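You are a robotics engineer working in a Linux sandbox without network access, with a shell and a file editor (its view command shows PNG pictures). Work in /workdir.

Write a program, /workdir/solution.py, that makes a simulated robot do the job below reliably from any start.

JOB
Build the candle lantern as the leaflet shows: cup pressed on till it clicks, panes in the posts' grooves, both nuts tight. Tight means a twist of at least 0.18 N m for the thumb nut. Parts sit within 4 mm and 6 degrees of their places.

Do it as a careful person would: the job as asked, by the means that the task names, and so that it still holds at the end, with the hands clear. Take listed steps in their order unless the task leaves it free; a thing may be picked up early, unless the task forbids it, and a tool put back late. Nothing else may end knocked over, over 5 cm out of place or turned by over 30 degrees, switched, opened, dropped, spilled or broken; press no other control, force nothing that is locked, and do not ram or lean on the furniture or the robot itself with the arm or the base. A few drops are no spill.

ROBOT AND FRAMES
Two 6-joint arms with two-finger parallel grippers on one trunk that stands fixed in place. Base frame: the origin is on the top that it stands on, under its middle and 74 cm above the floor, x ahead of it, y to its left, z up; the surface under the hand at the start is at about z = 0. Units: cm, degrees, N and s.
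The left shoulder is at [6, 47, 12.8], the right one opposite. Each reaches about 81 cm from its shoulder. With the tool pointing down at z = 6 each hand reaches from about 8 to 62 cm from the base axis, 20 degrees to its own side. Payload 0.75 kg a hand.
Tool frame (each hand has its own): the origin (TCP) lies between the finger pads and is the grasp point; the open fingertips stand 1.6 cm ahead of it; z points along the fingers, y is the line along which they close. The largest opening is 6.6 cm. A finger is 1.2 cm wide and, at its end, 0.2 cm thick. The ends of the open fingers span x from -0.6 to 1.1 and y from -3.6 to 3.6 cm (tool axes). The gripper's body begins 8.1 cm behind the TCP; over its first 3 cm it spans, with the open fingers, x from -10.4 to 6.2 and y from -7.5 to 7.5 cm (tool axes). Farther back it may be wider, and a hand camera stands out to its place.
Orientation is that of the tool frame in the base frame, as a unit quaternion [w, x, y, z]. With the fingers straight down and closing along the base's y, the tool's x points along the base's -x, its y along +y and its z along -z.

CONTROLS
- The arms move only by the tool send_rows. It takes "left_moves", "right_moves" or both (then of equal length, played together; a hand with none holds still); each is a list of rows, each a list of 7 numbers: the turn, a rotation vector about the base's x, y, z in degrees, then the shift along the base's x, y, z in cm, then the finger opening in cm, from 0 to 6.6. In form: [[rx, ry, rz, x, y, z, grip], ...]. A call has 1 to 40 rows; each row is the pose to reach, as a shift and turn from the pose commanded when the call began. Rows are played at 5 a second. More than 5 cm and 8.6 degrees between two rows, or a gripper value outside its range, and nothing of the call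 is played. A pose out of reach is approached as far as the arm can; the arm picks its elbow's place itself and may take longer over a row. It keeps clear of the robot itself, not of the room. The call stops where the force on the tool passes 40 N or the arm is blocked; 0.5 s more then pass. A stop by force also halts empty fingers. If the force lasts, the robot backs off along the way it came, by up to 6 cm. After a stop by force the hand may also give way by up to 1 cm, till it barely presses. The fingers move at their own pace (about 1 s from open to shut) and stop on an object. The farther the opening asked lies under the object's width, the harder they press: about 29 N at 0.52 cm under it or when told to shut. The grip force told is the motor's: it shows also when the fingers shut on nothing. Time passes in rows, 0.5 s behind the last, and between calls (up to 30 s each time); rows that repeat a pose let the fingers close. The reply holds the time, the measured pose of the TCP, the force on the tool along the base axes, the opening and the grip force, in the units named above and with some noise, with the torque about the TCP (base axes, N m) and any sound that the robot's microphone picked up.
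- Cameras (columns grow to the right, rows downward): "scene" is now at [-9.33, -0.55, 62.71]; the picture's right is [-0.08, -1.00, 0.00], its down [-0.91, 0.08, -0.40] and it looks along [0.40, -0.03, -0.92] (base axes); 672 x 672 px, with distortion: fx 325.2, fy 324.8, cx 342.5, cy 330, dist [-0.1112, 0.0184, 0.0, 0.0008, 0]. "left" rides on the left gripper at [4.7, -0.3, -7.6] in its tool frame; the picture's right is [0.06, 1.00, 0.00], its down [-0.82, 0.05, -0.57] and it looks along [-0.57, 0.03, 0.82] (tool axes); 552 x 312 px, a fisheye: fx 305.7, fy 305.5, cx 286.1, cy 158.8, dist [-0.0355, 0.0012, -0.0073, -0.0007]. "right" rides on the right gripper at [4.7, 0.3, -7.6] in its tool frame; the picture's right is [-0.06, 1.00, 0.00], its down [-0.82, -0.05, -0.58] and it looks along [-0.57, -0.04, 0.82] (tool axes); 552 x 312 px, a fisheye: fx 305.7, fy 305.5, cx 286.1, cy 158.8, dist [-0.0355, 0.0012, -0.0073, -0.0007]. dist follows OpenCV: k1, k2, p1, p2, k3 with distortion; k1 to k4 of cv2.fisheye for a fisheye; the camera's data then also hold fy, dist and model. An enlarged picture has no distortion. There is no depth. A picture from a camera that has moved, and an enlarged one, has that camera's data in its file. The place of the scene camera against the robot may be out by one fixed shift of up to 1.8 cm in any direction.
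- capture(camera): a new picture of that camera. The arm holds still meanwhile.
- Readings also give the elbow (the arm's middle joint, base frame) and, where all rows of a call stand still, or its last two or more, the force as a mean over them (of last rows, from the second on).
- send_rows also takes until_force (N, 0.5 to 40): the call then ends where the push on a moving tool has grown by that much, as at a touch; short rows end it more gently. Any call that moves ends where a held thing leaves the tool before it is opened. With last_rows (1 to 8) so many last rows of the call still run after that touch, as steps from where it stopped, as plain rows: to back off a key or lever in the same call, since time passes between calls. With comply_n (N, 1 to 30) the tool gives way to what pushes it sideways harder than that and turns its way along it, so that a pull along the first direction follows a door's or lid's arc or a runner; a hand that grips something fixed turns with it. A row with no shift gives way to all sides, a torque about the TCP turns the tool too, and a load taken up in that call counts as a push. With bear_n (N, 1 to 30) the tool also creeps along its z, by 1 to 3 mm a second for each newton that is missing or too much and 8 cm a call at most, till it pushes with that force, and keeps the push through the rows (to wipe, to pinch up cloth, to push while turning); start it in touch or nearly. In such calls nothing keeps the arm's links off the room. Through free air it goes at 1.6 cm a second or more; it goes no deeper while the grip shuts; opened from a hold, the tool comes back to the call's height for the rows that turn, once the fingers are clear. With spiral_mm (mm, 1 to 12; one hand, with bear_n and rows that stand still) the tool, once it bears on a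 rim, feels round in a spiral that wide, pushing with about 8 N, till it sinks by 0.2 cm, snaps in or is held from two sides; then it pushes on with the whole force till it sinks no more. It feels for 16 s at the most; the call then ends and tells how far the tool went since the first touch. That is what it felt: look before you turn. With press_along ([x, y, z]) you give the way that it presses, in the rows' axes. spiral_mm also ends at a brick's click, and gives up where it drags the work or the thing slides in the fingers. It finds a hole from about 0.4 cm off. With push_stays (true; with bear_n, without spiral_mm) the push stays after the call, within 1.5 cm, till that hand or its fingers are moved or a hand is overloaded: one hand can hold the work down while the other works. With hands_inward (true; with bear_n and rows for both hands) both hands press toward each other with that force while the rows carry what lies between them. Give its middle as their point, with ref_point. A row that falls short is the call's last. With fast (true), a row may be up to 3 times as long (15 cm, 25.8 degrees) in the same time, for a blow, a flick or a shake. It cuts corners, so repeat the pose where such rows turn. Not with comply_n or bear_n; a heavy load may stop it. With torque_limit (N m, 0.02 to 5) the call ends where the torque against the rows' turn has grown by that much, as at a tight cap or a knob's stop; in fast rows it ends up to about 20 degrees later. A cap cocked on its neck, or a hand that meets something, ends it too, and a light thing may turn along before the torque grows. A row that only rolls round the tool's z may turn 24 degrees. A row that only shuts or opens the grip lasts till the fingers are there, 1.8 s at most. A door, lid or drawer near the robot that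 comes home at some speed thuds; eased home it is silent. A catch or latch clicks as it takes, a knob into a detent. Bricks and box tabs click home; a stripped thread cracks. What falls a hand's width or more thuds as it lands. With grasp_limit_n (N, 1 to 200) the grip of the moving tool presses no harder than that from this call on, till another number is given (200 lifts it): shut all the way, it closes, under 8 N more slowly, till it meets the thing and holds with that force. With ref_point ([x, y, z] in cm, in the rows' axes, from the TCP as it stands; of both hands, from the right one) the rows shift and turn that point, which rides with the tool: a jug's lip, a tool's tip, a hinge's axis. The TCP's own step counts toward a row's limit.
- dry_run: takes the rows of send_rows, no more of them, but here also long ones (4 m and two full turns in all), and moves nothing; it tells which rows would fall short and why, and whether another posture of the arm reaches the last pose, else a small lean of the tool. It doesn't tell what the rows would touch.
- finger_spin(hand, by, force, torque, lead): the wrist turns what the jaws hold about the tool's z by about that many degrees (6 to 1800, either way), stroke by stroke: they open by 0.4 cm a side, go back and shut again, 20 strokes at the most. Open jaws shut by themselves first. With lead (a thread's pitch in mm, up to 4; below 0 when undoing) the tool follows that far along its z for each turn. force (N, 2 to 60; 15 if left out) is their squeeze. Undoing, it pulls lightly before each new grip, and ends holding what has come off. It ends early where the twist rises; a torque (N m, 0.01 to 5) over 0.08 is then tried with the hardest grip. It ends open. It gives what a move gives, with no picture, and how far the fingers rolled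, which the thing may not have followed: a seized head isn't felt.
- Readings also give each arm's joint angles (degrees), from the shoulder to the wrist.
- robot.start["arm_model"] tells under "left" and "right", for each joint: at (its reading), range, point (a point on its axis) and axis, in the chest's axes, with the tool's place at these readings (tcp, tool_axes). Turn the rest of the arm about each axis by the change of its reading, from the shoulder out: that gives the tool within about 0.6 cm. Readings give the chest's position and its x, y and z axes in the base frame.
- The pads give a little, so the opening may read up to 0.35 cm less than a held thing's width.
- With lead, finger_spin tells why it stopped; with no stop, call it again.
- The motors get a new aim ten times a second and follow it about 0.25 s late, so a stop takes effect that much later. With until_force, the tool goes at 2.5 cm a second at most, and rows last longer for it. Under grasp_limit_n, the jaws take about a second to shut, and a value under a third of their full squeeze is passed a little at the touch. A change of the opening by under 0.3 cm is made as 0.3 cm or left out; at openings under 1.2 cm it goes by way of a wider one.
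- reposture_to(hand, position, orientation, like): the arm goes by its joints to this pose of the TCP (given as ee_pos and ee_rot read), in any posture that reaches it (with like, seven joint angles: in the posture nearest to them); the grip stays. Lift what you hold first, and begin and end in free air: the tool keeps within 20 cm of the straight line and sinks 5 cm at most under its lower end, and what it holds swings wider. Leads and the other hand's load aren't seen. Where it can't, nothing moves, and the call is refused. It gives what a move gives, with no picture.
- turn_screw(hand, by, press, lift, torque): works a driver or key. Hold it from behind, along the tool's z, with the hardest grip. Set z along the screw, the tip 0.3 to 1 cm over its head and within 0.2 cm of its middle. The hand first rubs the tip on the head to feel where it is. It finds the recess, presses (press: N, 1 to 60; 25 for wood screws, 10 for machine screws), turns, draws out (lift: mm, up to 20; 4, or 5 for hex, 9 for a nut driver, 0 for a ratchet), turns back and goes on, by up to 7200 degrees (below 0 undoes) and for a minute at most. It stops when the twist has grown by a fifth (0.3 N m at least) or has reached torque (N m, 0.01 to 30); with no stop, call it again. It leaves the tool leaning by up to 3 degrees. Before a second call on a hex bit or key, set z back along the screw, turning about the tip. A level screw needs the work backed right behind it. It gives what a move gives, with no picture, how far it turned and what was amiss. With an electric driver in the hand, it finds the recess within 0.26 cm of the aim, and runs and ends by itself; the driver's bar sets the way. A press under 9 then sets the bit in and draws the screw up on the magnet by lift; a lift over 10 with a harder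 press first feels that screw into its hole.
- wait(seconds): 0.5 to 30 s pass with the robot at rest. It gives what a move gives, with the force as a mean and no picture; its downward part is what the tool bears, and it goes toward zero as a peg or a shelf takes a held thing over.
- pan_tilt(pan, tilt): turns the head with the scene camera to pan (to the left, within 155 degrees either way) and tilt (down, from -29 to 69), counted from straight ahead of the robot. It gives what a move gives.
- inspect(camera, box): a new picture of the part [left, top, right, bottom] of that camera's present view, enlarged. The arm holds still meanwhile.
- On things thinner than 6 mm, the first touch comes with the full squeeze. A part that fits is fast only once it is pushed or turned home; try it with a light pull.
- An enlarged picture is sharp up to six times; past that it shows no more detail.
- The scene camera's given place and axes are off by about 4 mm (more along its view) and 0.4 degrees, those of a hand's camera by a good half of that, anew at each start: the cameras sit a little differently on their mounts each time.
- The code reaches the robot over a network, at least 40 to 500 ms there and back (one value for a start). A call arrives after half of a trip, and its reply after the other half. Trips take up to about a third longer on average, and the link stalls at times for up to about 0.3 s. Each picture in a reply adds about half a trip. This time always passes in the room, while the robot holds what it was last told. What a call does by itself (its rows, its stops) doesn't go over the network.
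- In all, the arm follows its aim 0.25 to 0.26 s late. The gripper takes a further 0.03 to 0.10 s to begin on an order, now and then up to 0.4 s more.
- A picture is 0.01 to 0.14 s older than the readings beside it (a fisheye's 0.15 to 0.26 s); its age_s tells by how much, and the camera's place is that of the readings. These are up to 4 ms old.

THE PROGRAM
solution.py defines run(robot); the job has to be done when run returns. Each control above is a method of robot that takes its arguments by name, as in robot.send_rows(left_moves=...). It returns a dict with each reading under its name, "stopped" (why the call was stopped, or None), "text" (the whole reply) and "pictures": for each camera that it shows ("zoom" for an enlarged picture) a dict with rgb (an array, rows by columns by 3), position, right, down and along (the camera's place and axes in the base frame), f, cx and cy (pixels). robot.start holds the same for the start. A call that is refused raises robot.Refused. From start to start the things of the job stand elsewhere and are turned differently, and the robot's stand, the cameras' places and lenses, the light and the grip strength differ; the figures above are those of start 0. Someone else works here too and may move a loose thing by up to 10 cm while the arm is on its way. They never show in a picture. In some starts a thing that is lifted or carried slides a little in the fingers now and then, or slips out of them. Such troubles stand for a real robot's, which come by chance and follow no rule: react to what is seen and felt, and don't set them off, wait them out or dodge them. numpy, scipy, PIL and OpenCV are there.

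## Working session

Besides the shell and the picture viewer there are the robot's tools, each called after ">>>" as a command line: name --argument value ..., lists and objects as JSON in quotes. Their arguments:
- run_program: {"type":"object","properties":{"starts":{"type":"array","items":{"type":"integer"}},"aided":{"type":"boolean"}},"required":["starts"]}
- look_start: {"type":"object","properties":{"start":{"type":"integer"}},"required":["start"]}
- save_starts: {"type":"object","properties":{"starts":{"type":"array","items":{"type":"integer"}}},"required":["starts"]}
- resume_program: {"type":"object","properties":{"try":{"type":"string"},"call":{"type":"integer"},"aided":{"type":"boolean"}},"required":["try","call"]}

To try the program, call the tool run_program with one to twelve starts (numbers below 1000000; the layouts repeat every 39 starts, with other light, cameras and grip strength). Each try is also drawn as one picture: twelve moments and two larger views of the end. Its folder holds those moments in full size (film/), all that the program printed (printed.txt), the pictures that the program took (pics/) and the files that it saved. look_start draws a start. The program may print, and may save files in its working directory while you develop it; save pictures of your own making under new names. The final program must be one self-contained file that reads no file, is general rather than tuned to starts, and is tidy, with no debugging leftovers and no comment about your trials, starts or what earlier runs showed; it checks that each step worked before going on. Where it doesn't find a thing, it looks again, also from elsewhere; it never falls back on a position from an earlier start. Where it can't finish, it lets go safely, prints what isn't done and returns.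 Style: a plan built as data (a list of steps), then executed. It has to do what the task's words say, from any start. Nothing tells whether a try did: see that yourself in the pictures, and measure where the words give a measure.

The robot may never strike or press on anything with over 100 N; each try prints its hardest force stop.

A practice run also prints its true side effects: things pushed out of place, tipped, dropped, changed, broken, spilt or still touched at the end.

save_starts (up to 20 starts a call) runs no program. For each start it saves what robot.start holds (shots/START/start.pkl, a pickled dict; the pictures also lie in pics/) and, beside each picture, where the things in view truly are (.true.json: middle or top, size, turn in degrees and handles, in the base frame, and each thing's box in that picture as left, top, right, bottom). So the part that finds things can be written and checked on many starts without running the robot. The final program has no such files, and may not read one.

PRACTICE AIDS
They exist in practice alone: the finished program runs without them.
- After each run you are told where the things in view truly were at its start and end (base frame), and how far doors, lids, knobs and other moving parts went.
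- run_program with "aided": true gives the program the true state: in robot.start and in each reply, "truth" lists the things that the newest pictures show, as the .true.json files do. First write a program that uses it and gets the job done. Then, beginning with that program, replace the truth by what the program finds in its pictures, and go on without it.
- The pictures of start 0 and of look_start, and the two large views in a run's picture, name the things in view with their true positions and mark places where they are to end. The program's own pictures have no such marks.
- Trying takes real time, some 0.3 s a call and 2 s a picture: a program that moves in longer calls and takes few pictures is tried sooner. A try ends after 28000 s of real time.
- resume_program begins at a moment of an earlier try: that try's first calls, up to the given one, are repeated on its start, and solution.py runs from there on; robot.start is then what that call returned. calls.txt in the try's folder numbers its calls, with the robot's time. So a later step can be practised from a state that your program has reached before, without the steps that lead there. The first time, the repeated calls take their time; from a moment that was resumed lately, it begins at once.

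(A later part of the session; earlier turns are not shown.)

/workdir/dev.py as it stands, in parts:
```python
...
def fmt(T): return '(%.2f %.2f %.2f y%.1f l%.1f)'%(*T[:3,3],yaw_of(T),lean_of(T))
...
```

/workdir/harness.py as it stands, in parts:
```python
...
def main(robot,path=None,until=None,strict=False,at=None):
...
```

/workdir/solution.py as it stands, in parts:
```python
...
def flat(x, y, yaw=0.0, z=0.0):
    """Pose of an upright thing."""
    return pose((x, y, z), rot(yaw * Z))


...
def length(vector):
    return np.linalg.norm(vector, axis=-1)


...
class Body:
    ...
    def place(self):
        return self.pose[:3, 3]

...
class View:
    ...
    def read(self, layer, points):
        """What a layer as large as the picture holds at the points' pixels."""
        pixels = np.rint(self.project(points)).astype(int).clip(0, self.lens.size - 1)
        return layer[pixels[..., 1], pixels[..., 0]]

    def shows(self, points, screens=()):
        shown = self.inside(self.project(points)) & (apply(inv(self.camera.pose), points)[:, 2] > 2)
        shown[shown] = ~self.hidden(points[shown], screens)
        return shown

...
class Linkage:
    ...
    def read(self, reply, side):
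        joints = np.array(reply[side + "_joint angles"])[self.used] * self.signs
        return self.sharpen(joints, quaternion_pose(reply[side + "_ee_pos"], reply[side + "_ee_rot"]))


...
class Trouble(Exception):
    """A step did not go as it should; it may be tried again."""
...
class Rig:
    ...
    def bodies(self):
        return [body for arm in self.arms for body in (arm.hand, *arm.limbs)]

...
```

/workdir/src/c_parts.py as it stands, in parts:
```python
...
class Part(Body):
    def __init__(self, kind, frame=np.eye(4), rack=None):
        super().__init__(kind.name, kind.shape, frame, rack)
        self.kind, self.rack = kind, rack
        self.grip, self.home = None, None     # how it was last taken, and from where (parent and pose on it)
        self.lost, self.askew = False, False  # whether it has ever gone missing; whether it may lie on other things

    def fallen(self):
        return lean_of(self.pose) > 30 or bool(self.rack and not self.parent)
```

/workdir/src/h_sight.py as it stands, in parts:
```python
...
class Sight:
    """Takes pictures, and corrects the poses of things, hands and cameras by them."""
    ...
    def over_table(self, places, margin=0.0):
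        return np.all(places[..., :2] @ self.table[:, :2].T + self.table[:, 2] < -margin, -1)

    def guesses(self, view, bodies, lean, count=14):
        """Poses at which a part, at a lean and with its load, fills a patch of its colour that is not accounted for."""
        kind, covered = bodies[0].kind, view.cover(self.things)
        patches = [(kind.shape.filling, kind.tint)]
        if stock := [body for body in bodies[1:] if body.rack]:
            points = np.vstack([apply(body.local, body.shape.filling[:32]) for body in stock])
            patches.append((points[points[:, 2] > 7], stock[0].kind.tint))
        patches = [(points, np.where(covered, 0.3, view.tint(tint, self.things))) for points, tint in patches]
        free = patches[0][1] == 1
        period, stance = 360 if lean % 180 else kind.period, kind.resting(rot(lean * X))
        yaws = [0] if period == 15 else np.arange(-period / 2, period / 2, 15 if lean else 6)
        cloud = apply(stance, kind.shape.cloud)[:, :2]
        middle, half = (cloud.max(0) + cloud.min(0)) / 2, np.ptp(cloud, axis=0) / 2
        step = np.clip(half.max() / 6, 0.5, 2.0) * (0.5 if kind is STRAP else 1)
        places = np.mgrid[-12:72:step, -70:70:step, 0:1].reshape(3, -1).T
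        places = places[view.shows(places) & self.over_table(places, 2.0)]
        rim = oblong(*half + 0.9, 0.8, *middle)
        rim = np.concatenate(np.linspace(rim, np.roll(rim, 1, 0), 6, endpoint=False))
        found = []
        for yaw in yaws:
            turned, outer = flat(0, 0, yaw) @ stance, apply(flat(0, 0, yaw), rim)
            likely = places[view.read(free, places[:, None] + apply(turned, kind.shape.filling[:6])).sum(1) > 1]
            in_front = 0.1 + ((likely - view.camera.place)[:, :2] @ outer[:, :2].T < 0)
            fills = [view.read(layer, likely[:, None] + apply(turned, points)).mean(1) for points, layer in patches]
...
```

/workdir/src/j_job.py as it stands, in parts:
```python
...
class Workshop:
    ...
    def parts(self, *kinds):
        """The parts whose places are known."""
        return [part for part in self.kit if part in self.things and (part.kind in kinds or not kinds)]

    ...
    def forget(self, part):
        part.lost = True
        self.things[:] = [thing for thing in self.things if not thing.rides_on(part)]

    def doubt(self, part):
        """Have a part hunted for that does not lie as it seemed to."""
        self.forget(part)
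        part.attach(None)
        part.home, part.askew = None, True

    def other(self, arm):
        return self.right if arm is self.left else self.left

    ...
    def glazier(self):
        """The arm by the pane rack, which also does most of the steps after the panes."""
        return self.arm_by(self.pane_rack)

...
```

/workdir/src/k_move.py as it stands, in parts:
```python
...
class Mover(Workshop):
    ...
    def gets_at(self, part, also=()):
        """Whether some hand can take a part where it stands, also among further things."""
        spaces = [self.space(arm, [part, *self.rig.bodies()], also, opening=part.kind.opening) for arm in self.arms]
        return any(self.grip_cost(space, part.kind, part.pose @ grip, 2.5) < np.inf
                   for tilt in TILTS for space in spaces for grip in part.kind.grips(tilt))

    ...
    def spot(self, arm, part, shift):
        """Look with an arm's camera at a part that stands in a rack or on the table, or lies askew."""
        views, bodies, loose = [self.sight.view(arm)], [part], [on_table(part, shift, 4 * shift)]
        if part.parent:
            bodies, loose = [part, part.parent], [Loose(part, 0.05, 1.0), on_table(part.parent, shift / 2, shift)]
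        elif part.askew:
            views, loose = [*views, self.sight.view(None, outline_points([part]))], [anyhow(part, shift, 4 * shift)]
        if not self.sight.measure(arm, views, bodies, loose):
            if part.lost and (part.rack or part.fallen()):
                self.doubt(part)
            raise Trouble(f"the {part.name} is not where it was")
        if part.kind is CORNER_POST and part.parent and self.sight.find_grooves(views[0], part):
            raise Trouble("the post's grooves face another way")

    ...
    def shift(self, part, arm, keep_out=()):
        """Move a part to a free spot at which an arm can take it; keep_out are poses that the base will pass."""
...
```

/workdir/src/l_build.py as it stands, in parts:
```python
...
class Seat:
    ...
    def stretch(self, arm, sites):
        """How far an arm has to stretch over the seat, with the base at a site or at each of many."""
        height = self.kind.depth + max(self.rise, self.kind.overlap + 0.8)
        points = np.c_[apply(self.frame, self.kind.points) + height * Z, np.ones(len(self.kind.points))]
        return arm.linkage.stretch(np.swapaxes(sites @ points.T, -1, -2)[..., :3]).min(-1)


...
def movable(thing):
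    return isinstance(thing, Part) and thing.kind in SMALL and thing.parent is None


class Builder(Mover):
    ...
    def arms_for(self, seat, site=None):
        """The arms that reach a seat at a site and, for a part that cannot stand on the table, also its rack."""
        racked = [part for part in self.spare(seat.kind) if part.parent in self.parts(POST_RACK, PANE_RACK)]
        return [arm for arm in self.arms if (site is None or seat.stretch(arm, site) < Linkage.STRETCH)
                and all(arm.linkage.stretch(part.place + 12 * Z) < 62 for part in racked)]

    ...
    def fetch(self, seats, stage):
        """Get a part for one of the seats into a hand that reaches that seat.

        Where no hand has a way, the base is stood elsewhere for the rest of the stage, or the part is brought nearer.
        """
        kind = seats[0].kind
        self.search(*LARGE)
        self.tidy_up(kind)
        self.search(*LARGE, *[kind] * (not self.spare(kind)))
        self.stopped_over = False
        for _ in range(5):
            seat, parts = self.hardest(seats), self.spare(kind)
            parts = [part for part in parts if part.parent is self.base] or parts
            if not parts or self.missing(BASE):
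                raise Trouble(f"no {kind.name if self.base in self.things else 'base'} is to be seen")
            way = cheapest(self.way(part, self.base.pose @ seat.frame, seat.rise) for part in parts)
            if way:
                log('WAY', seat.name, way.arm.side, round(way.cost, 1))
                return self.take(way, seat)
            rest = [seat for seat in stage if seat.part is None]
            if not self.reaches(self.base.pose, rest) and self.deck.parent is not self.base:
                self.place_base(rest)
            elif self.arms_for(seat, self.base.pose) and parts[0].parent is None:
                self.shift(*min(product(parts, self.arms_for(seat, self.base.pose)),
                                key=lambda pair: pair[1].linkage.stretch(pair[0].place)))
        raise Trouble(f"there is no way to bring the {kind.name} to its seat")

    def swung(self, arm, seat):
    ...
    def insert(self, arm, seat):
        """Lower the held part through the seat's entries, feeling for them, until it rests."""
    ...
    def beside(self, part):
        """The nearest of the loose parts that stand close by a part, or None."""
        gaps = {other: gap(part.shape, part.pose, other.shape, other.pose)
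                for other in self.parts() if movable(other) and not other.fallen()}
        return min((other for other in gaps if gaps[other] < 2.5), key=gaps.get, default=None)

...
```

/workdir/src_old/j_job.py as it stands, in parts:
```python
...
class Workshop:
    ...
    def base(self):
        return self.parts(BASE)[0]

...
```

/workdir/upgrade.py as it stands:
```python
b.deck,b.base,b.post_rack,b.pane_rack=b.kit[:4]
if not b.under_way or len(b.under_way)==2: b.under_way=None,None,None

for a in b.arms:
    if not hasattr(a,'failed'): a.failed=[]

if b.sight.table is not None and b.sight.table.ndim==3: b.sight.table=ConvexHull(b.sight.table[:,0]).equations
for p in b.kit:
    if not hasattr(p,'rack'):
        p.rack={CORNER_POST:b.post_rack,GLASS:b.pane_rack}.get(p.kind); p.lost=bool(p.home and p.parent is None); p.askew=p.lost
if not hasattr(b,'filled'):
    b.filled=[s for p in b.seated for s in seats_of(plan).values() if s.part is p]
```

```bash
cd /workdir && python3 - <<'E'
import re
def sub(f,a,b):
    s=open(f).read(); assert s.count(a)==1,(f,a,s.count(a)); open(f,'w').write(s.replace(a,b))
sub('src/c_parts.py','''whether it may lie on other things
''','''whether it may lie on other things
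        self.misses = 0                       # how often in a row it has not been where it seemed to be
''')
sub('src/j_job.py','''    def other(self, arm):''','''    def distrust(self, part):
        """Note that a part is not where it seems; if that goes on, it is looked for anew and at last hunted for."""
        part.misses += 1
        if part.lost and (part.rack or part.fallen() or part.misses > 2):
            self.doubt(part)
        elif part.misses > 1 and part.parent is None:
            self.forget(part)

    def other(self, arm):''')
sub('src/k_move.py','''            if part.lost and (part.rack or part.fallen()):
                self.doubt(part)
            raise Trouble(f"the {part.name} is not where it was")
''','''            self.distrust(part)
            raise Trouble(f"the {part.name} is not where it was")
        part.misses = 0
''')
sub('src/l_build.py','''                self.shift(*min(product(parts, self.arms_for(seat, self.base.pose)),
                                key=lambda pair: pair[1].linkage.stretch(pair[0].place)))
        raise Trouble(f"there is no way to bring the {kind.name} to its seat")
''','''                self.bring_nearer(*min(product(parts, self.arms_for(seat, self.base.pose)),
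                                       key=lambda pair: pair[1].linkage.stretch(pair[0].place)))
        raise Trouble(f"there is no way to bring the {kind.name} to its seat")

    def bring_nearer(self, part, arm):
        """Move a part to where an arm can take it or, if no hand gets at it, move away what stands beside it."""
        if self.gets_at(part):
            self.shift(part, arm)
        elif neighbour := self.beside(part):
            self.shift(neighbour, self.glazier())
        else:
            self.distrust(part)
            raise Trouble(f"no hand gets at the {part.name}")
''')
sub('src/l_build.py','''for other in self.parts() if movable(other) and not other.fallen()}''','''for other in self.parts() if other is not part and movable(other) and not other.fallen()}''')
sub('src/h_sight.py','''    def guesses(self, view''','''    def in_reach(self, places):
        return np.any([length((places - arm.linkage.shoulder)[..., :2]) < 72 for arm in self.rig.arms], 0)

    def guesses(self, view''')
sub('src/h_sight.py','''view.shows(places) & self.over_table(places, 2.0)]''','''view.shows(places) & self.over_table(places, 2.0) & self.in_reach(places)]''')
E
cat >> upgrade.py <<'E'
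for p in b.kit:
    if not hasattr(p,'misses'): p.misses=0
E
python3 build.py; sed -n 1,12p dev.py
cat > sol_inj.py <<'E'
import sys; sys.path.insert(0,'/workdir')
def run(robot):
    import harness as H
    H.cv2.setNumThreads(1); H.LIMIT[:]=1750,9
    _load=H.load
    def load(robot,path):
        b,plan,first=_load(robot,path)
        strap=b.parts(H.STRAP)[0]; strap.pose=H.flat(68.05,-4.77,-6)
        nuts=b.parts(H.NUT)
        H.log('base',H.fmt(b.base.pose),'nuts',[H.fmt(n.pose) for n in nuts])
        # one nut believed to be hidden behind the lantern, 8 cm from where it is
        n=max(nuts,key=lambda n:n.place[0]); n.pose=H.flat(n.place[0]-1,n.place[1]+9,0)
        _still=H.Sight.still_there
        H.Sight.still_there=lambda s,v,bodies: True if bodies[0] is strap or bodies[0] is n else _still(s,v,bodies)
        return b,plan,first
    H.load=load
    H.main(robot,'082_start168/state_745.pkl',until='run nut 1')
E
cp sol_inj.py solution.py
```

```text
3159 lines; long: []
import glob,pickle,json,sys,time
for f in sorted(glob.glob('/workdir/src/*.py')): exec(compile(open(f).read(),f,'exec'))
np.set_printoptions(precision=2,suppress=True,linewidth=180)
from mont import mont
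def pics(run): return [l for l in pickle.load(open(run+'/log.pkl','rb')) if l[5] is not None]
def overlay(view,bodies,screens=(),k=1,crop=None,gamma=0.8):
    im=cv2.resize((255*(view.rgb/255)**gamma).astype(np.uint8),None,fx=k,fy=k,interpolation=cv2.INTER_CUBIC)
    allp=[]
    for b in bodies:
        t=Trace(view,b,[*bodies,*screens],4.0)
        if len(t.points)==0: continue
        t.locate(); gap,clear=t.match(3,1); allp.append(t.pixels)
```

>>> resume_program --try "082_start168" --call 745 --aided true

```text
start 168: the program ran to its end; ended at 1432 s after 139 calls; force stops 0; side effects: none; picture: runs/091_start168/film.png
truly, at the start (base frame, cm): lantern base middle [45.1, 6.5, 9.5], turned 92.0 degrees; beeswax candle middle [31.2, 6.3, 3.5], turned 87.0 degrees; corner post middle [47.5, 45.4, 8.5], turned -90.0 degrees; glass pane middle [45.5, -9.4, 7.0], turned 0.0 degrees; corner post middle [47.5, 39.8, 8.5], turned 0.0 degrees; glass pane middle [45.5, -14.4, 7.0], turned 0.0 degrees; corner post middle [47.5, 34.2, 8.5], turned -90.0 degrees; glass pane middle [45.5, -19.6, 7.0], turned 0.0 degrees; corner post middle [47.5, 28.6, 8.5], turned 180.0 degrees; glass pane middle [45.5, -24.4, 7.0], turned 0.0 degrees; top frame middle [32.8, 35.4, 0.8], turned 81.0 degrees; copper hood middle [26.6, -1.8, 2.8], turned -171.0 degrees; strap handle middle [54.6, -21.1, 3.8], turned -95.0 degrees; candle cup middle [30.5, 17.9, 1.7], turned -3.0 degrees; thumb nut middle [32.5, -26.1, 0.8], turned -161.0 degrees; thumb nut middle [16.2, -24.7, 0.8], turned 143.0 degrees
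truly, at the end (base frame, cm): lantern base middle [16.4, -5.9, 9.5], turned -136.0 degrees; beeswax candle middle [16.4, -5.9, 7.1], turned -94.0 degrees; corner post middle [23.3, -6.0, 8.7], turned 134.0 degrees; glass pane middle [13.1, -9.2, 8.7], turned 134.0 degrees; corner post middle [16.4, -12.7, 8.7], turned 43.0 degrees; glass pane middle [19.9, -9.4, 8.7], turned 44.0 degrees; corner post middle [9.7, -5.8, 8.7], turned -46.0 degrees; glass pane middle [13.1, -2.3, 8.7], turned 44.0 degrees; corner post middle [16.5, 0.9, 8.7], turned -136.0 degrees; glass pane middle [19.9, -2.4, 8.7], turned 134.0 degrees; top frame middle [16.5, -5.9, 16.0], turned 44.0 degrees; copper hood middle [16.6, -5.9, 18.8], turned -136.0 degrees; strap handle middle [16.4, -6.0, 20.6], turned -136.0 degrees; candle cup middle [16.4, -5.9, 3.9], turned 131.0 degrees; thumb nut middle [22.5, 0.0, 18.5], turned -145.0 degrees; thumb nut middle [10.3, -11.8, 18.5], turned -130.0 degrees
put the strap on: no hand gets at the strap
put the strap on: no hand gets at the strap
set nut 1 on its rod: the nut is not where it was
set nut 1 on its rod: the nut is not where it was
```

```bash
cd /workdir && cp final.py solution.py && cp final.py final_092.py && python3 -m pyflakes solution.py 2>&1 | head; for l in 3 12 21 30; do (timeout 200 python3 dry.py 1 $l 2>&1 | tail -1 | cut -c1-200) & done; wait; diff final_089.py final.py | head -80
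```

```text
python3.13: No module named pyflakes
3 ok 31s llllllrrrrlrrrr max (3.5, 'pane') | CARRY 1.7 [16. -5.] 45.0 -46 1.5 [(0, 35), (0, 35)] ['nut'] | SHIFT nut right 1.0 [ 24. -12.] [ 26. -30.] | SHIFT nut left 1.8 [38. 23.] [34. -4.]
12 ok 33s llllllrrrrlrrrr max (3.5, 'pane') | CARRY 0.3 [34. 13.] 165.0 73 1.5 [(0, 35), (0, 52)] [] | CARRY 1.7 [16. -6.] 45.0 60 1.5 [(0, 35), (0, 52)] ['hood'] | SHIFT hood right 1.5 [27. -2.] [ 32
21 ok 33s lrllllrrrrlrrrr max (3.5, 'pane') | CARRY 0.3 [29.5 10. ] 75.0 -2 1.5 [(0, 35), (0, 35)] [] | CARRY 1.8 [16. -7.] 45.0 -30 1.5 [(0, 35), (0, 35)] ['hood'] | SHIFT hood right 0.8 [ 17. -10.] 
30 ok 38s rrllllrrrrlrrrr max (3.5, 'pane') | CARRY 0.3 [32.5 10. ] 45.0 -9 1.5 [(0, 35), (0, 35)] [] | CARRY 2.6 [16. -6.] 45.0 0 1.5 [(0, 35), (0, 35)] ['hood', 'nut'] | SHIFT hood right 0.8 [ 23. -
464a465
>         self.misses = 0                       # how often in a row it has not been where it seemed to be
1399a1401,1403
>     def in_reach(self, places):
>         return np.any([length((places - arm.linkage.shoulder)[..., :2]) < 72 for arm in self.rig.arms], 0)
> 
1415c1419
<         places = places[view.shows(places) & self.over_table(places, 2.0)]
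---
>         places = places[view.shows(places) & self.over_table(places, 2.0) & self.in_reach(places)]
1644a1649,1656
>     def distrust(self, part):
>         """Note that a part is not where it seems; if that goes on, it is looked for anew and at last hunted for."""
>         part.misses += 1
>         if part.lost and (part.rack or part.fallen() or part.misses > 2):
>             self.doubt(part)
>         elif part.misses > 1 and part.parent is None:
>             self.forget(part)
> 
1871,1872c1883
<             if part.lost and (part.rack or part.fallen()):
<                 self.doubt(part)
---
>             self.distrust(part)
1873a1885
>         part.misses = 0
2383,2384c2395,2396
<                 self.shift(*min(product(parts, self.arms_for(seat, self.base.pose)),
<                                 key=lambda pair: pair[1].linkage.stretch(pair[0].place)))
---
>                 self.bring_nearer(*min(product(parts, self.arms_for(seat, self.base.pose)),
>                                        key=lambda pair: pair[1].linkage.stretch(pair[0].place)))
2386a2399,2408
>     def bring_nearer(self, part, arm):
>         """Move a part to where an arm can take it or, if no hand gets at it, move away what stands beside it."""
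>         if self.gets_at(part):
>             self.shift(part, arm)
>         elif neighbour := self.beside(part):
>             self.shift(neighbour, self.glazier())
>         else:
>             self.distrust(part)
>             raise Trouble(f"no hand gets at the {part.name}")
> 
2640c2662
<                 for other in self.parts() if movable(other) and not other.fallen()}
---
>                 for other in self.parts() if other is not part and movable(other) and not other.fallen()}
```

>>> run_program --starts '[211,212,213,214,215,216,217,218,219,220,221,246]'

```text
start 211: the program ran to its end; ended at 1931 s after 957 calls; force stops 0; side effects: none; picture: runs/092_start211/film.png
truly, at the start (base frame, cm): lantern base middle [45.1, 4.7, 9.5], turned -2.0 degrees; beeswax candle middle [17.8, -18.8, 3.5], turned -112.0 degrees; corner post middle [47.5, 35.4, 8.5], turned -90.0 degrees; glass pane middle [45.5, -19.4, 7.0], turned 0.0 degrees; corner post middle [47.5, 29.8, 8.5], turned 0.0 degrees; glass pane middle [45.5, -24.4, 7.0], turned 0.0 degrees; corner post middle [47.5, 24.2, 8.5], turned -90.0 degrees; glass pane middle [45.5, -29.6, 7.0], turned 0.0 degrees; corner post middle [47.5, 18.6, 8.5], turned 180.0 degrees; glass pane middle [45.5, -34.4, 7.0], turned 0.0 degrees; top frame middle [19.4, 28.3, 0.8], turned -76.0 degrees; copper hood middle [26.1, -7.5, 2.8], turned -4.0 degrees; strap handle middle [28.3, -47.3, 3.8], turned -81.0 degrees; candle cup middle [15.5, 6.5, 1.7], turned 75.0 degrees; thumb nut middle [62.5, -29.2, 0.8], turned -74.0 degrees; thumb nut middle [47.8, -11.2, 0.8], turned 163.0 degrees
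truly, at the end (base frame, cm): lantern base middle [17.1, -7.3, 9.5], turned -16.0 degrees; beeswax candle middle [17.1, -7.3, 7.1], turned -159.0 degrees; corner post middle [20.3, -13.3, 8.7], turned 72.0 degrees; glass pane middle [15.7, -11.8, 8.7], turned 164.0 degrees; corner post middle [11.1, -10.6, 8.7], turned -16.0 degrees; glass pane middle [12.4, -5.9, 8.7], turned 74.0 degrees; corner post middle [13.8, -1.4, 8.7], turned -106.0 degrees; glass pane middle [21.8, -8.6, 8.7], turned 73.0 degrees; corner post middle [23.1, -4.0, 8.7], turned 164.0 degrees; top frame middle [17.1, -7.3, 16.0], turned -16.0 degrees; copper hood middle [17.0, -7.2, 18.8], turned 164.0 degrees; strap handle middle [17.1, -7.3, 20.6], turned -16.0 degrees; candle cup middle [17.1, -7.3, 3.9], turned 90.0 degrees; thumb nut middle [8.9, -4.9, 17.9], turned 25.0 degrees; thumb nut middle [25.2, -9.7, 17.9], turned 51.0 degrees
slide pane 1 in: the pane does not sit right
the lantern is built

start 212: the program ran to its end; ended at 1724 s after 989 calls; force stops 0; side effects: none; picture: runs/092_start212/film.png
truly, at the start (base frame, cm): lantern base middle [40.8, 2.9, 9.5], turned -77.0 degrees; beeswax candle middle [25.6, -25.7, 3.5], turned -102.0 degrees; corner post middle [47.5, 35.4, 8.5], turned -90.0 degrees; glass pane middle [45.5, -19.4, 7.0], turned 0.0 degrees; corner post middle [47.5, 29.8, 8.5], turned 0.0 degrees; glass pane middle [45.5, -24.4, 7.0], turned 0.0 degrees; corner post middle [47.5, 24.2, 8.5], turned -90.0 degrees; glass pane middle [45.5, -29.6, 7.0], turned 0.0 degrees; corner post middle [47.5, 18.6, 8.5], turned 180.0 degrees; glass pane middle [45.5, -34.4, 7.0], turned 0.0 degrees; top frame middle [24.3, 28.4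, 0.8], turned 110.0 degrees; copper hood middle [28.2, -17.5, 2.8], turned 76.0 degrees; strap handle middle [33.3, -49.1, 3.8], turned 5.0 degrees; candle cup middle [24.9, 11.0, 1.7], turned -98.0 degrees; thumb nut middle [34.9, -33.1, 0.8], turned -15.0 degrees; thumb nut middle [24.1, -3.4, 0.8], turned -64.0 degrees
truly, at the end (base frame, cm): lantern base middle [15.8, -5.8, 9.5], turned -134.0 degrees; beeswax candle middle [15.8, -5.7, 7.1], turned -60.0 degrees; corner post middle [22.6, -5.6, 8.7], turned 137.0 degrees; glass pane middle [12.6, -9.3, 8.7], turned 137.0 degrees; corner post middle [16.0, -12.6, 8.7], turned 46.0 degrees; glass pane middle [19.4, -9.1, 8.7], turned 47.0 degrees; corner post middle [9.1, -6.0, 8.7], turned -43.0 degrees; glass pane middle [12.4, -2.5, 8.7], turned 46.0 degrees; corner post middle [15.7, 1.0, 8.7], turned -133.0 degrees; glass pane middle [19.3, -2.3, 8.7], turned 136.0 degrees; top frame middle [15.9, -5.8, 16.0], turned 47.0 degrees; copper hood middle [15.9, -5.9, 18.8], turned 136.0 degrees; strap handle middle [15.8, -5.7, 20.6], turned 46.0 degrees; candle cup middle [15.8, -5.8, 3.9], turned -143.0 degrees; thumb nut middle [21.7, 0.4, 17.9], turned -9.0 degrees; thumb nut middle [10.0, -12.0, 17.9], turned -76.0 degrees
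put the hood in: the hood is not where it was
the lantern is built

start 213: the program ran to its end; ended at 1880 s after 1111 calls; force stops 0; side effects: none; picture: runs/092_start213/film.png
truly, at the start (base frame, cm): lantern base middle [43.2, 4.8, 9.5], turned -13.0 degrees; beeswax candle middle [21.4, 0.6, 3.5], turned 129.0 degrees; corner post middle [47.5, 35.4, 8.5], turned -90.0 degrees; glass pane middle [45.5, -19.4, 7.0], turned 0.0 degrees; corner post middle [47.5, 29.8, 8.5], turned 0.0 degrees; glass pane middle [45.5, -24.4, 7.0], turned 0.0 degrees; corner post middle [47.5, 24.2, 8.5], turned -90.0 degrees; glass pane middle [45.5, -29.6, 7.0], turned 0.0 degrees; corner post middle [47.5, 18.6, 8.5], turned 180.0 degrees; glass pane middle [45.5, -34.4, 7.0], turned 0.0 degrees; top frame middle [20.8, 27.6, 0.8], turned 133.0 degrees; copper hood middle [41.9, -46.9, 2.8], turned 175.0 degrees; strap handle middle [26.2, -29.7, 3.8], turned 112.0 degrees; candle cup middle [50.2, -9.6, 1.7], turned 41.0 degrees; thumb nut middle [14.7, 2.1, 0.8], turned 159.0 degrees; thumb nut middle [29.3, -43.9, 0.8], turned 179.0 degrees
truly, at the end (base frame, cm): lantern base middle [15.8, -5.3, 9.5], turned 39.0 degrees; beeswax candle middle [15.8, -5.3, 7.1], turned -162.0 degrees; corner post middle [22.6, -6.0, 8.7], turned 129.0 degrees; glass pane middle [12.1, -8.4, 8.7], turned 129.0 degrees; corner post middle [15.1, -12.1, 8.7], turned 39.0 degrees; glass pane middle [18.8, -9.0, 8.7], turned 39.0 degrees; corner post middle [9.1, -4.6, 8.7], turned -51.0 degrees; glass pane middle [12.8, -1.5, 8.7], turned 39.0 degrees; corner post middle [16.6, 1.4, 8.7], turned -143.0 degrees; glass pane middle [19.6, -2.4,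 8.7], turned 129.0 degrees; top frame middle [15.8, -5.4, 16.0], turned 39.0 degrees; copper hood middle [15.8, -5.4, 18.8], turned -141.0 degrees; strap handle middle [15.9, -5.4, 20.6], turned 39.0 degrees; candle cup middle [15.8, -5.3, 3.9], turned 63.0 degrees; thumb nut middle [9.2, -10.7, 17.9], turned -143.0 degrees; thumb nut middle [22.4, 0.0, 17.9], turned -72.0 degrees
run nut 1 down: the nut 1 does not turn freely
the lantern is built

start 214: the program ran to its end; ended at 1890 s after 1109 calls; force stops 0; side effects: none; picture: runs/092_start214/film.png
truly, at the start (base frame, cm): lantern base middle [31.8, 0.8, 9.5], turned -32.0 degrees; beeswax candle middle [9.5, -8.8, 3.5], turned -150.0 degrees; corner post middle [37.5, 35.4, 8.5], turned -90.0 degrees; glass pane middle [35.5, -19.4, 7.0], turned 0.0 degrees; corner post middle [37.5, 29.8, 8.5], turned 0.0 degrees; glass pane middle [35.5, -24.4, 7.0], turned 0.0 degrees; corner post middle [37.5, 24.2, 8.5], turned -90.0 degrees; glass pane middle [35.5, -29.6, 7.0], turned 0.0 degrees; corner post middle [37.5, 18.6, 8.5], turned 180.0 degrees; glass pane middle [35.5, -34.4, 7.0], turned 0.0 degrees; top frame middle [16.4, 29.7, 0.8], turned 17.0 degrees; copper hood middle [0.0, -31.3, 2.8], turned 12.0 degrees; strap handle middle [24.6, -38.9, 3.8], turned -92.0 degrees; candle cup middle [13.6, 1.3, 1.7], turned -180.0 degrees; thumb nut middle [44.5, -31.0, 0.8], turned 140.0 degrees; thumb nut middle [24.9, -20.7, 0.8], turned 99.0 degrees
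truly, at the end (base frame, cm): lantern base middle [18.8, -6.2, 9.5], turned 31.0 degrees; beeswax candle middle [18.8, -6.2, 7.1], turned -151.0 degrees; corner post middle [25.4, -7.9, 8.7], turned 121.0 degrees; glass pane middle [14.7, -8.6, 8.7], turned 121.0 degrees; corner post middle [17.2, -12.8, 8.7], turned 31.0 degrees; glass pane middle [21.3, -10.3, 8.7], turned 31.0 degrees; corner post middle [12.2, -4.6, 8.7], turned -59.0 degrees; glass pane middle [16.4, -2.0, 8.7], turned 31.0 degrees; corner post middle [20.5, 0.4, 8.7], turned -149.0 degrees; glass pane middle [22.9, -3.7, 8.7], turned 121.0 degrees; top frame middle [18.8, -6.2, 16.0], turned -150.0 degrees; copper hood middle [18.8, -6.3, 18.8], turned -60.0 degrees; strap handle middle [18.8, -6.3, 20.6], turned -149.0 degrees; candle cup middle [18.8, -6.2, 3.9], turned -118.0 degrees; thumb nut middle [11.5, -10.6, 17.9], turned -108.0 degrees; thumb nut middle [26.1, -1.9, 17.9], turned -172.0 degrees
put post 2 in: the post does not go in
the lantern is built

start 215: the program ran to its end; ended at 1611 s after 1041 calls; force stops 0; side effects: none; picture: runs/092_start215/film.png
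truly, at the start (base frame, cm): lantern base middle [45.3, -5.6, 9.5], turned -104.0 degrees; beeswax candle middle [23.9, -13.7, 3.5], turned -109.0 degrees; corner post middle [47.5, 25.4, 8.5], turned -90.0 degrees; glass pane middle [45.5, -29.4, 7.0], turned 0.0 degrees; corner post middle [47.5, 19.8, 8.5], turned 0.0 degrees; glass pane middle [45.5, -34.4, 7.0], turned 0.0 degrees; corner post middle [47.5, 14.2, 8.5], turned -90.0 degrees; glass pane middle [45.5, -39.6, 7.0], turned 0.0 degrees; corner post middle [47.5, 8.6, 8.5], turned 180.0 degrees; glass pane middle [45.5, -44.4, 7.0], turned 0.0 degrees; top frame middle [25.7, 28.8, 0.8], turned -168.0 degrees; copper hood middle [22.6, -24.0, 2.8], turned -149.0 degrees; strap handle middle [42.4, -57.4, 3.8], turned -1.0 degrees; candle cup middle [30.6, 14.3, 1.7], turned -85.0 degrees; thumb nut middle [44.8, -23.2, 0.8], turned -86.0 degrees; thumb nut middle [33.7, -49.5, 0.8], turned 65.0 degrees
truly, at the end (base frame, cm): lantern base middle [16.9, -4.7, 9.5], turned -137.0 degrees; beeswax candle middle [16.9, -4.7, 7.1], turned -178.0 degrees; corner post middle [10.1, -4.4, 8.7], turned -47.0 degrees; glass pane middle [13.4, -8.1, 8.7], turned 133.0 degrees; corner post middle [16.7, -11.5, 8.7], turned 43.0 degrees; glass pane middle [20.2, -8.2, 8.7], turned 43.0 degrees; corner post middle [23.7, -4.9, 8.7], turned 133.0 degrees; glass pane middle [13.6, -1.1, 8.7], turned 43.0 degrees; corner post middle [17.2, 2.1, 8.7], turned -137.0 degrees; glass pane middle [20.5, -1.5, 8.7], turned 133.0 degrees; top frame middle [16.9, -4.7, 16.0], turned 43.0 degrees; copper hood middle [16.9, -4.8, 18.8], turned -137.0 degrees; strap handle middle [16.9, -4.6, 20.6], turned 43.0 degrees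; candle cup middle [16.9, -4.7, 3.9], turned -132.0 degrees; thumb nut middle [23.2, 1.1, 18.5], turned -117.0 degrees; thumb nut middle [10.7, -10.4, 17.9], turned 170.0 degrees
slide pane 4 in: a corner of the pane has caught
set nut 1 on its rod: a move was cut short
set nut 1 on its rod: a move was cut short
set nut 1 on its rod: the nut is not where it was
set nut 2 on its rod: the nut is not where it was
set nut 2 on its rod: the nut is not where it was
set nut 2 on its rod: the nut is not where it was
set nut 2 on its rod: the nut is not where it was
set nut 2 on its rod: the nut is not where it was
set nut 2 on its rod: the nut is not where it was
set nut 2 on its rod: the nut is not where it was
set nut 2 on its rod: the nut is not where it was
set nut 2 on its rod: the nut does not sit right
set nut 2 on its rod: the fingers missed the nut
not done: set nut 2 on its rod; run nut 1 down; run nut 2 down; check the nuts; tighten the nuts; check the lantern

start 216: the program ran to its end; ended at 1689 s after 1041 calls; force stops 0; side effects: none; picture: runs/092_start216/film.png
truly, at the start (base frame, cm): lantern base middle [35.0, 4.4, 9.5], turned -103.0 degrees; beeswax candle middle [33.5, -23.2, 3.5], turned 113.0 degrees; corner post middle [42.5, 40.4, 8.5], turned -90.0 degrees; glass pane middle [40.5, -14.4, 7.0], turned 0.0 degrees; corner post middle [42.5, 34.8, 8.5], turned 0.0 degrees; glass pane middle [40.5, -19.4, 7.0], turned 0.0 degrees; corner post middle [42.5, 29.2, 8.5], turned -90.0 degrees; glass pane middle [40.5, -24.6, 7.0], turned 0.0 degrees; corner post middle [42.5, 23.6, 8.5], turned 180.0 degrees; glass pane middle [40.5, -29.4, 7.0], turned 0.0 degrees; top frame middle [10.4, 24.4, 0.8], turned 3.0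 degrees; copper hood middle [17.4, -10.5, 2.8], turned -7.0 degrees; strap handle middle [50.1, -15.1, 3.8], turned 91.0 degrees; candle cup middle [16.9, 3.4, 1.7], turned 54.0 degrees; thumb nut middle [7.8, -27.3, 0.8], turned 8.0 degrees; thumb nut middle [3.3, -22.0, 0.8], turned 50.0 degrees
truly, at the end (base frame, cm): lantern base middle [16.1, -5.7, 9.5], turned -137.0 degrees; beeswax candle middle [16.2, -5.7, 7.1], turned 126.0 degrees; corner post middle [22.9, -5.9, 8.7], turned 133.0 degrees; glass pane middle [12.6, -9.0, 8.7], turned 133.0 degrees; corner post middle [15.9, -12.5, 8.7], turned 44.0 degrees; glass pane middle [19.5, -9.1, 8.7], turned 42.0 degrees; corner post middle [9.4, -5.5, 8.7], turned -47.0 degrees; glass pane middle [12.8, -2.1, 8.7], turned 44.0 degrees; corner post middle [16.4, 1.1, 8.7], turned -137.0 degrees; glass pane middle [19.6, -2.4, 8.7], turned 133.0 degrees; top frame middle [16.1, -5.7, 16.0], turned -137.0 degrees; copper hood middle [16.1, -5.7, 18.8], turned 43.0 degrees; strap handle middle [16.2, -5.8, 20.6], turned 43.0 degrees; candle cup middle [16.1, -5.7, 3.9], turned 38.0 degrees; thumb nut middle [22.3, 0.1, 17.9], turned 30.0 degrees; thumb nut middle [9.9, -11.5, 17.9], turned 177.0 degrees
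slide pane 1 in: the hood is not where it was
the lantern is built

start 217: the program ran to its end; ended at 2554 s after 1192 calls; force stops 0; side effects: none; picture: runs/092_start217/film.png
truly, at the start (base frame, cm): lantern base middle [28.5, 6.0, 9.5], turned -87.0 degrees; beeswax candle middle [27.7, -8.8, 3.5], turned -34.0 degrees; corner post middle [32.5, 40.4, 8.5], turned -90.0 degrees; glass pane middle [30.5, -14.4, 7.0], turned 0.0 degrees; corner post middle [32.5, 34.8, 8.5], turned 0.0 degrees; glass pane middle [30.5, -19.4, 7.0], turned 0.0 degrees; corner post middle [32.5, 29.2, 8.5], turned -90.0 degrees; glass pane middle [30.5, -24.6, 7.0], turned 0.0 degrees; corner post middle [32.5, 23.6, 8.5], turned 180.0 degrees; glass pane middle [30.5, -29.4, 7.0], turned 0.0 degrees; top frame middle [-0.5, 26.4, 0.8], turned -46.0 degrees; copper hood middle [4.9, -19.1, 2.8], turned 89.0 degrees; strap handle middle [13.4, -30.6, 3.8], turned 174.0 degrees; candle cup middle [15.0, -17.1, 1.7], turned -34.0 degrees; thumb nut middle [17.4, -6.1, 0.8], turned -22.0 degrees; thumb nut middle [15.9, 9.3, 0.8], turned 138.0 degrees
truly, at the end (base frame, cm): lantern base middle [16.3, -4.3, 9.5], turned -136.0 degrees; beeswax candle middle [16.3, -4.4, 7.1], turned 40.0 degrees; corner post middle [16.3, -11.1, 8.7], turned 43.0 degrees; glass pane middle [12.9, -7.6, 8.7], turned 134.0 degrees; corner post middle [16.4, 2.4, 8.7], turned -136.0 degrees; glass pane middle [19.7, -7.7, 8.7], turned 45.0 degrees; corner post middle [9.6, -4.3, 8.7], turned -45.0 degrees; glass pane middle [12.9, -0.8, 8.7], turned 45.0 degrees; corner post middle [23.1, -4.4, 8.7], turned 134.0 degrees; glass pane middle [19.8, -0.9,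 8.7], turned 134.0 degrees; top frame middle [16.4, -4.4, 16.0], turned -136.0 degrees; copper hood middle [16.3, -4.5, 18.8], turned 44.0 degrees; strap handle middle [16.3, -4.5, 20.6], turned -136.0 degrees; candle cup middle [16.3, -4.3, 3.9], turned -171.0 degrees; thumb nut middle [22.4, 1.6, 17.9], turned 98.0 degrees; thumb nut middle [10.3, -10.3, 17.9], turned -32.0 degrees
the lantern is built

start 218: the program ran to its end; ended at 1818 s after 1069 calls; force stops 0; side effects: none; picture: runs/092_start218/film.png
truly, at the start (base frame, cm): lantern base middle [42.9, 11.5, 9.5], turned -158.0 degrees; beeswax candle middle [27.6, -33.9, 3.5], turned 71.0 degrees; corner post middle [47.5, 45.4, 8.5], turned -90.0 degrees; glass pane middle [45.5, -9.4, 7.0], turned 0.0 degrees; corner post middle [47.5, 39.8, 8.5], turned 0.0 degrees; glass pane middle [45.5, -14.4, 7.0], turned 0.0 degrees; corner post middle [47.5, 34.2, 8.5], turned -90.0 degrees; glass pane middle [45.5, -19.6, 7.0], turned 0.0 degrees; corner post middle [47.5, 28.6, 8.5], turned 180.0 degrees; glass pane middle [45.5, -24.4, 7.0], turned 0.0 degrees; top frame middle [25.3, 38.4, 0.8], turned 73.0 degrees; copper hood middle [29.3, -23.6, 2.8], turned 143.0 degrees; strap handle middle [27.8, -3.9, 3.8], turned -176.0 degrees; candle cup middle [18.4, 13.6, 1.7], turned -92.0 degrees; thumb nut middle [32.8, -14.2, 0.8], turned 159.0 degrees; thumb nut middle [12.7, -3.7, 0.8], turned 47.0 degrees
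truly, at the end (base frame, cm): lantern base middle [15.9, -4.2, 9.5], turned -138.0 degrees; beeswax candle middle [15.9, -4.3, 7.1], turned 142.0 degrees; corner post middle [22.7, -4.6, 8.7], turned 131.0 degrees; glass pane middle [12.2, -7.4, 8.7], turned 132.0 degrees; corner post middle [15.5, -11.0, 8.7], turned 42.0 degrees; glass pane middle [19.0, -7.8, 8.7], turned 42.0 degrees; corner post middle [9.1, -3.8, 8.7], turned -48.0 degrees; glass pane middle [12.6, -0.6, 8.7], turned 42.0 degrees; corner post middle [16.3, 2.6, 8.7], turned -139.0 degrees; glass pane middle [19.5, -0.9, 8.7], turned 132.0 degrees; top frame middle [15.9, -4.2, 16.0], turned -138.0 degrees; copper hood middle [15.9, -4.3, 18.8], turned 132.0 degrees; strap handle middle [15.8, -4.3, 20.6], turned -138.0 degrees; candle cup middle [15.9, -4.2, 3.9], turned -8.0 degrees; thumb nut middle [22.2, 1.5, 17.9], turned 172.0 degrees; thumb nut middle [9.6, -9.9, 17.9], turned -149.0 degrees
press the cup on: a move was cut short
the lantern is built

start 219: the program ran to its end; ended at 2469 s after 1205 calls; force stops 0; side effects: none; picture: runs/092_start219/film.png
truly, at the start (base frame, cm): lantern base middle [30.2, 12.6, 9.5], turned -90.0 degrees; beeswax candle middle [32.2, -1.1, 3.5], turned -125.0 degrees; corner post middle [47.5, 45.4, 8.5], turned -90.0 degrees; glass pane middle [45.5, -9.4, 7.0], turned 0.0 degrees; corner post middle [47.5, 39.8, 8.5], turned 0.0 degrees; glass pane middle [45.5, -14.4, 7.0], turned 0.0 degrees; corner post middle [47.5, 34.2, 8.5], turned -90.0 degrees; glass pane middle [45.5, -19.6, 7.0], turned 0.0 degrees; corner post middle [47.5, 28.6, 8.5], turned 180.0 degrees; glass pane middle [45.5, -24.4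, 7.0], turned 0.0 degrees; top frame middle [31.0, 40.3, 0.8], turned 94.0 degrees; copper hood middle [16.6, -12.4, 2.8], turned 131.0 degrees; strap handle middle [42.8, -34.9, 3.8], turned -148.0 degrees; candle cup middle [16.6, 6.2, 1.7], turned 15.0 degrees; thumb nut middle [42.2, -3.5, 0.8], turned 139.0 degrees; thumb nut middle [56.3, -11.9, 0.8], turned 144.0 degrees
truly, at the end (base frame, cm): lantern base middle [16.8, -5.1, 9.5], turned -142.0 degrees; beeswax candle middle [16.8, -5.2, 7.1], turned -117.0 degrees; corner post middle [17.6, 1.6, 8.7], turned -142.0 degrees; glass pane middle [13.0, -8.1, 8.7], turned 128.0 degrees; corner post middle [16.0, -11.9, 8.7], turned 39.0 degrees; glass pane middle [19.8, -8.8, 8.7], turned 38.0 degrees; corner post middle [10.0, -4.4, 8.7], turned -52.0 degrees; glass pane middle [13.8, -1.3, 8.7], turned 38.0 degrees; corner post middle [23.5, -5.9, 8.7], turned 129.0 degrees; glass pane middle [20.6, -2.1, 8.7], turned 128.0 degrees; top frame middle [16.8, -5.2, 16.0], turned 38.0 degrees; copper hood middle [16.7, -5.2, 18.8], turned 128.0 degrees; strap handle middle [16.8, -5.3, 20.6], turned -142.0 degrees; candle cup middle [16.8, -5.1, 3.9], turned -22.0 degrees; thumb nut middle [10.1, -10.4, 17.9], turned 171.0 degrees; thumb nut middle [23.4, 0.1, 17.9], turned -143.0 degrees
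set nut 2 on its rod: no nut is to be seen
set nut 2 on its rod: no nut is to be seen
set nut 2 on its rod: no nut is to be seen
set nut 2 on its rod: no nut is to be seen
set nut 2 on its rod: no nut is to be seen
set nut 2 on its rod: no nut is to be seen
set nut 2 on its rod: no nut is to be seen
set nut 2 on its rod: no nut is to be seen
set nut 2 on its rod: no hand gets at the nut
run nut 2 down: the nut 2 does not turn freely
the lantern is built

start 220: the program ran to its end; ended at 1838 s after 1030 calls; force stops 0; side effects: none; picture: runs/092_start220/film.png
truly, at the start (base frame, cm): lantern base middle [34.0, 2.0, 9.5], turned -179.0 degrees; beeswax candle middle [15.5, -30.6, 3.5], turned -93.0 degrees; corner post middle [37.5, 35.4, 8.5], turned -90.0 degrees; glass pane middle [35.5, -19.4, 7.0], turned 0.0 degrees; corner post middle [37.5, 29.8, 8.5], turned 0.0 degrees; glass pane middle [35.5, -24.4, 7.0], turned 0.0 degrees; corner post middle [37.5, 24.2, 8.5], turned -90.0 degrees; glass pane middle [35.5, -29.6, 7.0], turned 0.0 degrees; corner post middle [37.5, 18.6, 8.5], turned 180.0 degrees; glass pane middle [35.5, -34.4, 7.0], turned 0.0 degrees; top frame middle [6.8, 21.0, 0.8], turned 137.0 degrees; copper hood middle [2.6, -29.9, 2.8], turned -44.0 degrees; strap handle middle [27.4, -45.4, 3.8], turned 127.0 degrees; candle cup middle [10.9, 1.9, 1.7], turned 97.0 degrees; thumb nut middle [42.7, -8.2, 0.8], turned -166.0 degrees; thumb nut middle [20.8, -22.4, 0.8], turned 127.0 degrees
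truly, at the end (base frame, cm): lantern base middle [16.9, -4.2, 9.5], turned -140.0 degrees; beeswax candle middle [16.9, -4.3, 7.1], turned -40.0 degrees; corner post middle [23.7, -4.9, 8.7], turned 130.0 degrees; glass pane middle [13.2, -7.3, 8.7], turned 129.0 degrees; corner post middle [16.3, -11.0, 8.7], turned 40.0 degrees; glass pane middle [20.0, -7.9, 8.7], turned 40.0 degrees; corner post middle [10.1, -3.6, 8.7], turned -50.0 degrees; glass pane middle [13.9, -0.5, 8.7], turned 39.0 degrees; corner post middle [17.5, 2.5, 8.7], turned -140.0 degrees; glass pane middle [20.6, -1.1, 8.7], turned 129.0 degrees; top frame middle [16.9, -4.3, 16.0], turned 40.0 degrees; copper hood middle [16.9, -4.3, 18.8], turned -141.0 degrees; strap handle middle [16.9, -4.3, 20.6], turned -141.0 degrees; candle cup middle [16.9, -4.2, 3.9], turned 132.0 degrees; thumb nut middle [23.4, 1.2, 17.9], turned -157.0 degrees; thumb nut middle [10.4, -9.7, 17.9], turned 18.0 degrees
find the parts: the table is not to be seen
find the parts: the table is not to be seen
find the parts: the table is not to be seen
find the parts: the table is not to be seen
find the parts: the table is not to be seen
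the lantern is built

start 221: the program ran to its end; ended at 2129 s after 1097 calls; force stops 0; side effects: none; picture: runs/092_start221/film.png
truly, at the start (base frame, cm): lantern base middle [40.7, 8.5, 9.5], turned -86.0 degrees; beeswax candle middle [20.6, 16.8, 3.5], turned 34.0 degrees; corner post middle [47.5, 45.4, 8.5], turned -90.0 degrees; glass pane middle [45.5, -9.4, 7.0], turned 0.0 degrees; corner post middle [47.5, 39.8, 8.5], turned 0.0 degrees; glass pane middle [45.5, -14.4, 7.0], turned 0.0 degrees; corner post middle [47.5, 34.2, 8.5], turned -90.0 degrees; glass pane middle [45.5, -19.6, 7.0], turned 0.0 degrees; corner post middle [47.5, 28.6, 8.5], turned 180.0 degrees; glass pane middle [45.5, -24.4, 7.0], turned 0.0 degrees; top frame middle [33.5, 48.3, 0.8], turned 13.0 degrees; copper hood middle [30.9, -22.1, 2.8], turned 83.0 degrees; strap handle middle [48.6, -32.5, 3.8], turned -156.0 degrees; candle cup middle [37.3, 25.4, 1.7], turned -113.0 degrees; thumb nut middle [52.8, 6.5, 0.8], turned -91.0 degrees; thumb nut middle [29.5, 11.9, 0.8], turned 159.0 degrees
truly, at the end (base frame, cm): lantern base middle [16.0, -5.8, 9.5], turned -135.0 degrees; beeswax candle middle [16.0, -5.8, 7.1], turned 4.0 degrees; corner post middle [16.0, 1.0, 8.7], turned -135.0 degrees; glass pane middle [12.6, -9.2, 8.7], turned 135.0 degrees; corner post middle [16.1, -12.6, 8.7], turned 45.0 degrees; glass pane middle [12.7, -2.3, 8.7], turned 46.0 degrees; corner post middle [9.2, -5.9, 8.7], turned -45.0 degrees; glass pane middle [19.4, -9.1, 8.7], turned 45.0 degrees; corner post middle [22.8, -5.8, 8.7], turned 135.0 degrees; glass pane middle [19.4, -2.3, 8.7], turned 135.0 degrees; top frame middle [16.0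, -5.8, 16.0], turned -135.0 degrees; copper hood middle [15.9, -5.8, 18.8], turned 135.0 degrees; strap handle middle [16.0, -5.8, 20.6], turned -135.0 degrees; candle cup middle [16.0, -5.8, 3.9], turned -82.0 degrees; thumb nut middle [10.0, -11.8, 17.9], turned -92.0 degrees; thumb nut middle [22.0, 0.2, 17.9], turned 86.0 degrees
slide pane 2 in: a move was cut short
the lantern is built

start 246: the program ran to its end; ended at 2124 s after 1083 calls; force stops 0; side effects: none; picture: runs/092_start246/film.png
truly, at the start (base frame, cm): lantern base middle [45.1, 6.5, 9.5], turned 92.0 degrees; beeswax candle middle [31.2, 6.3, 3.5], turned 87.0 degrees; corner post middle [47.5, 45.4, 8.5], turned -90.0 degrees; glass pane middle [45.5, -9.4, 7.0], turned 0.0 degrees; corner post middle [47.5, 39.8, 8.5], turned 0.0 degrees; glass pane middle [45.5, -14.4, 7.0], turned 0.0 degrees; corner post middle [47.5, 34.2, 8.5], turned -90.0 degrees; glass pane middle [45.5, -19.6, 7.0], turned 0.0 degrees; corner post middle [47.5, 28.6, 8.5], turned 180.0 degrees; glass pane middle [45.5, -24.4, 7.0], turned 0.0 degrees; top frame middle [32.8, 35.4, 0.8], turned 81.0 degrees; copper hood middle [26.6, -1.8, 2.8], turned -171.0 degrees; strap handle middle [54.6, -21.1, 3.8], turned -95.0 degrees; candle cup middle [30.5, 17.9, 1.7], turned -3.0 degrees; thumb nut middle [32.5, -26.1, 0.8], turned -161.0 degrees; thumb nut middle [16.2, -24.7, 0.8], turned 143.0 degrees
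truly, at the end (base frame, cm): lantern base middle [19.5, -6.4, 9.5], turned -152.0 degrees; beeswax candle middle [19.4, -6.3, 7.1], turned -110.0 degrees; corner post middle [26.0, -8.4, 8.7], turned 118.0 degrees; glass pane middle [15.3, -8.7, 8.7], turned 118.0 degrees; corner post middle [17.5, -12.9, 8.7], turned 28.0 degrees; glass pane middle [21.8, -10.6, 8.7], turned 28.0 degrees; corner post middle [13.0, -4.4, 8.7], turned -62.0 degrees; glass pane middle [17.3, -2.1, 8.7], turned 28.0 degrees; corner post middle [21.4, 0.1, 8.7], turned -152.0 degrees; glass pane middle [23.7, -4.0, 8.7], turned 118.0 degrees; top frame middle [19.5, -6.4, 16.0], turned 28.0 degrees; copper hood middle [19.6, -6.4, 18.8], turned -152.0 degrees; strap handle middle [19.5, -6.3, 20.6], turned -152.0 degrees; candle cup middle [19.5, -6.4, 3.9], turned 116.0 degrees; thumb nut middle [26.9, -2.4, 17.9], turned -68.0 degrees; thumb nut middle [12.0, -10.4, 17.9], turned 86.0 degrees
set nut 2 on its rod: a move was cut short
the lantern is built
```

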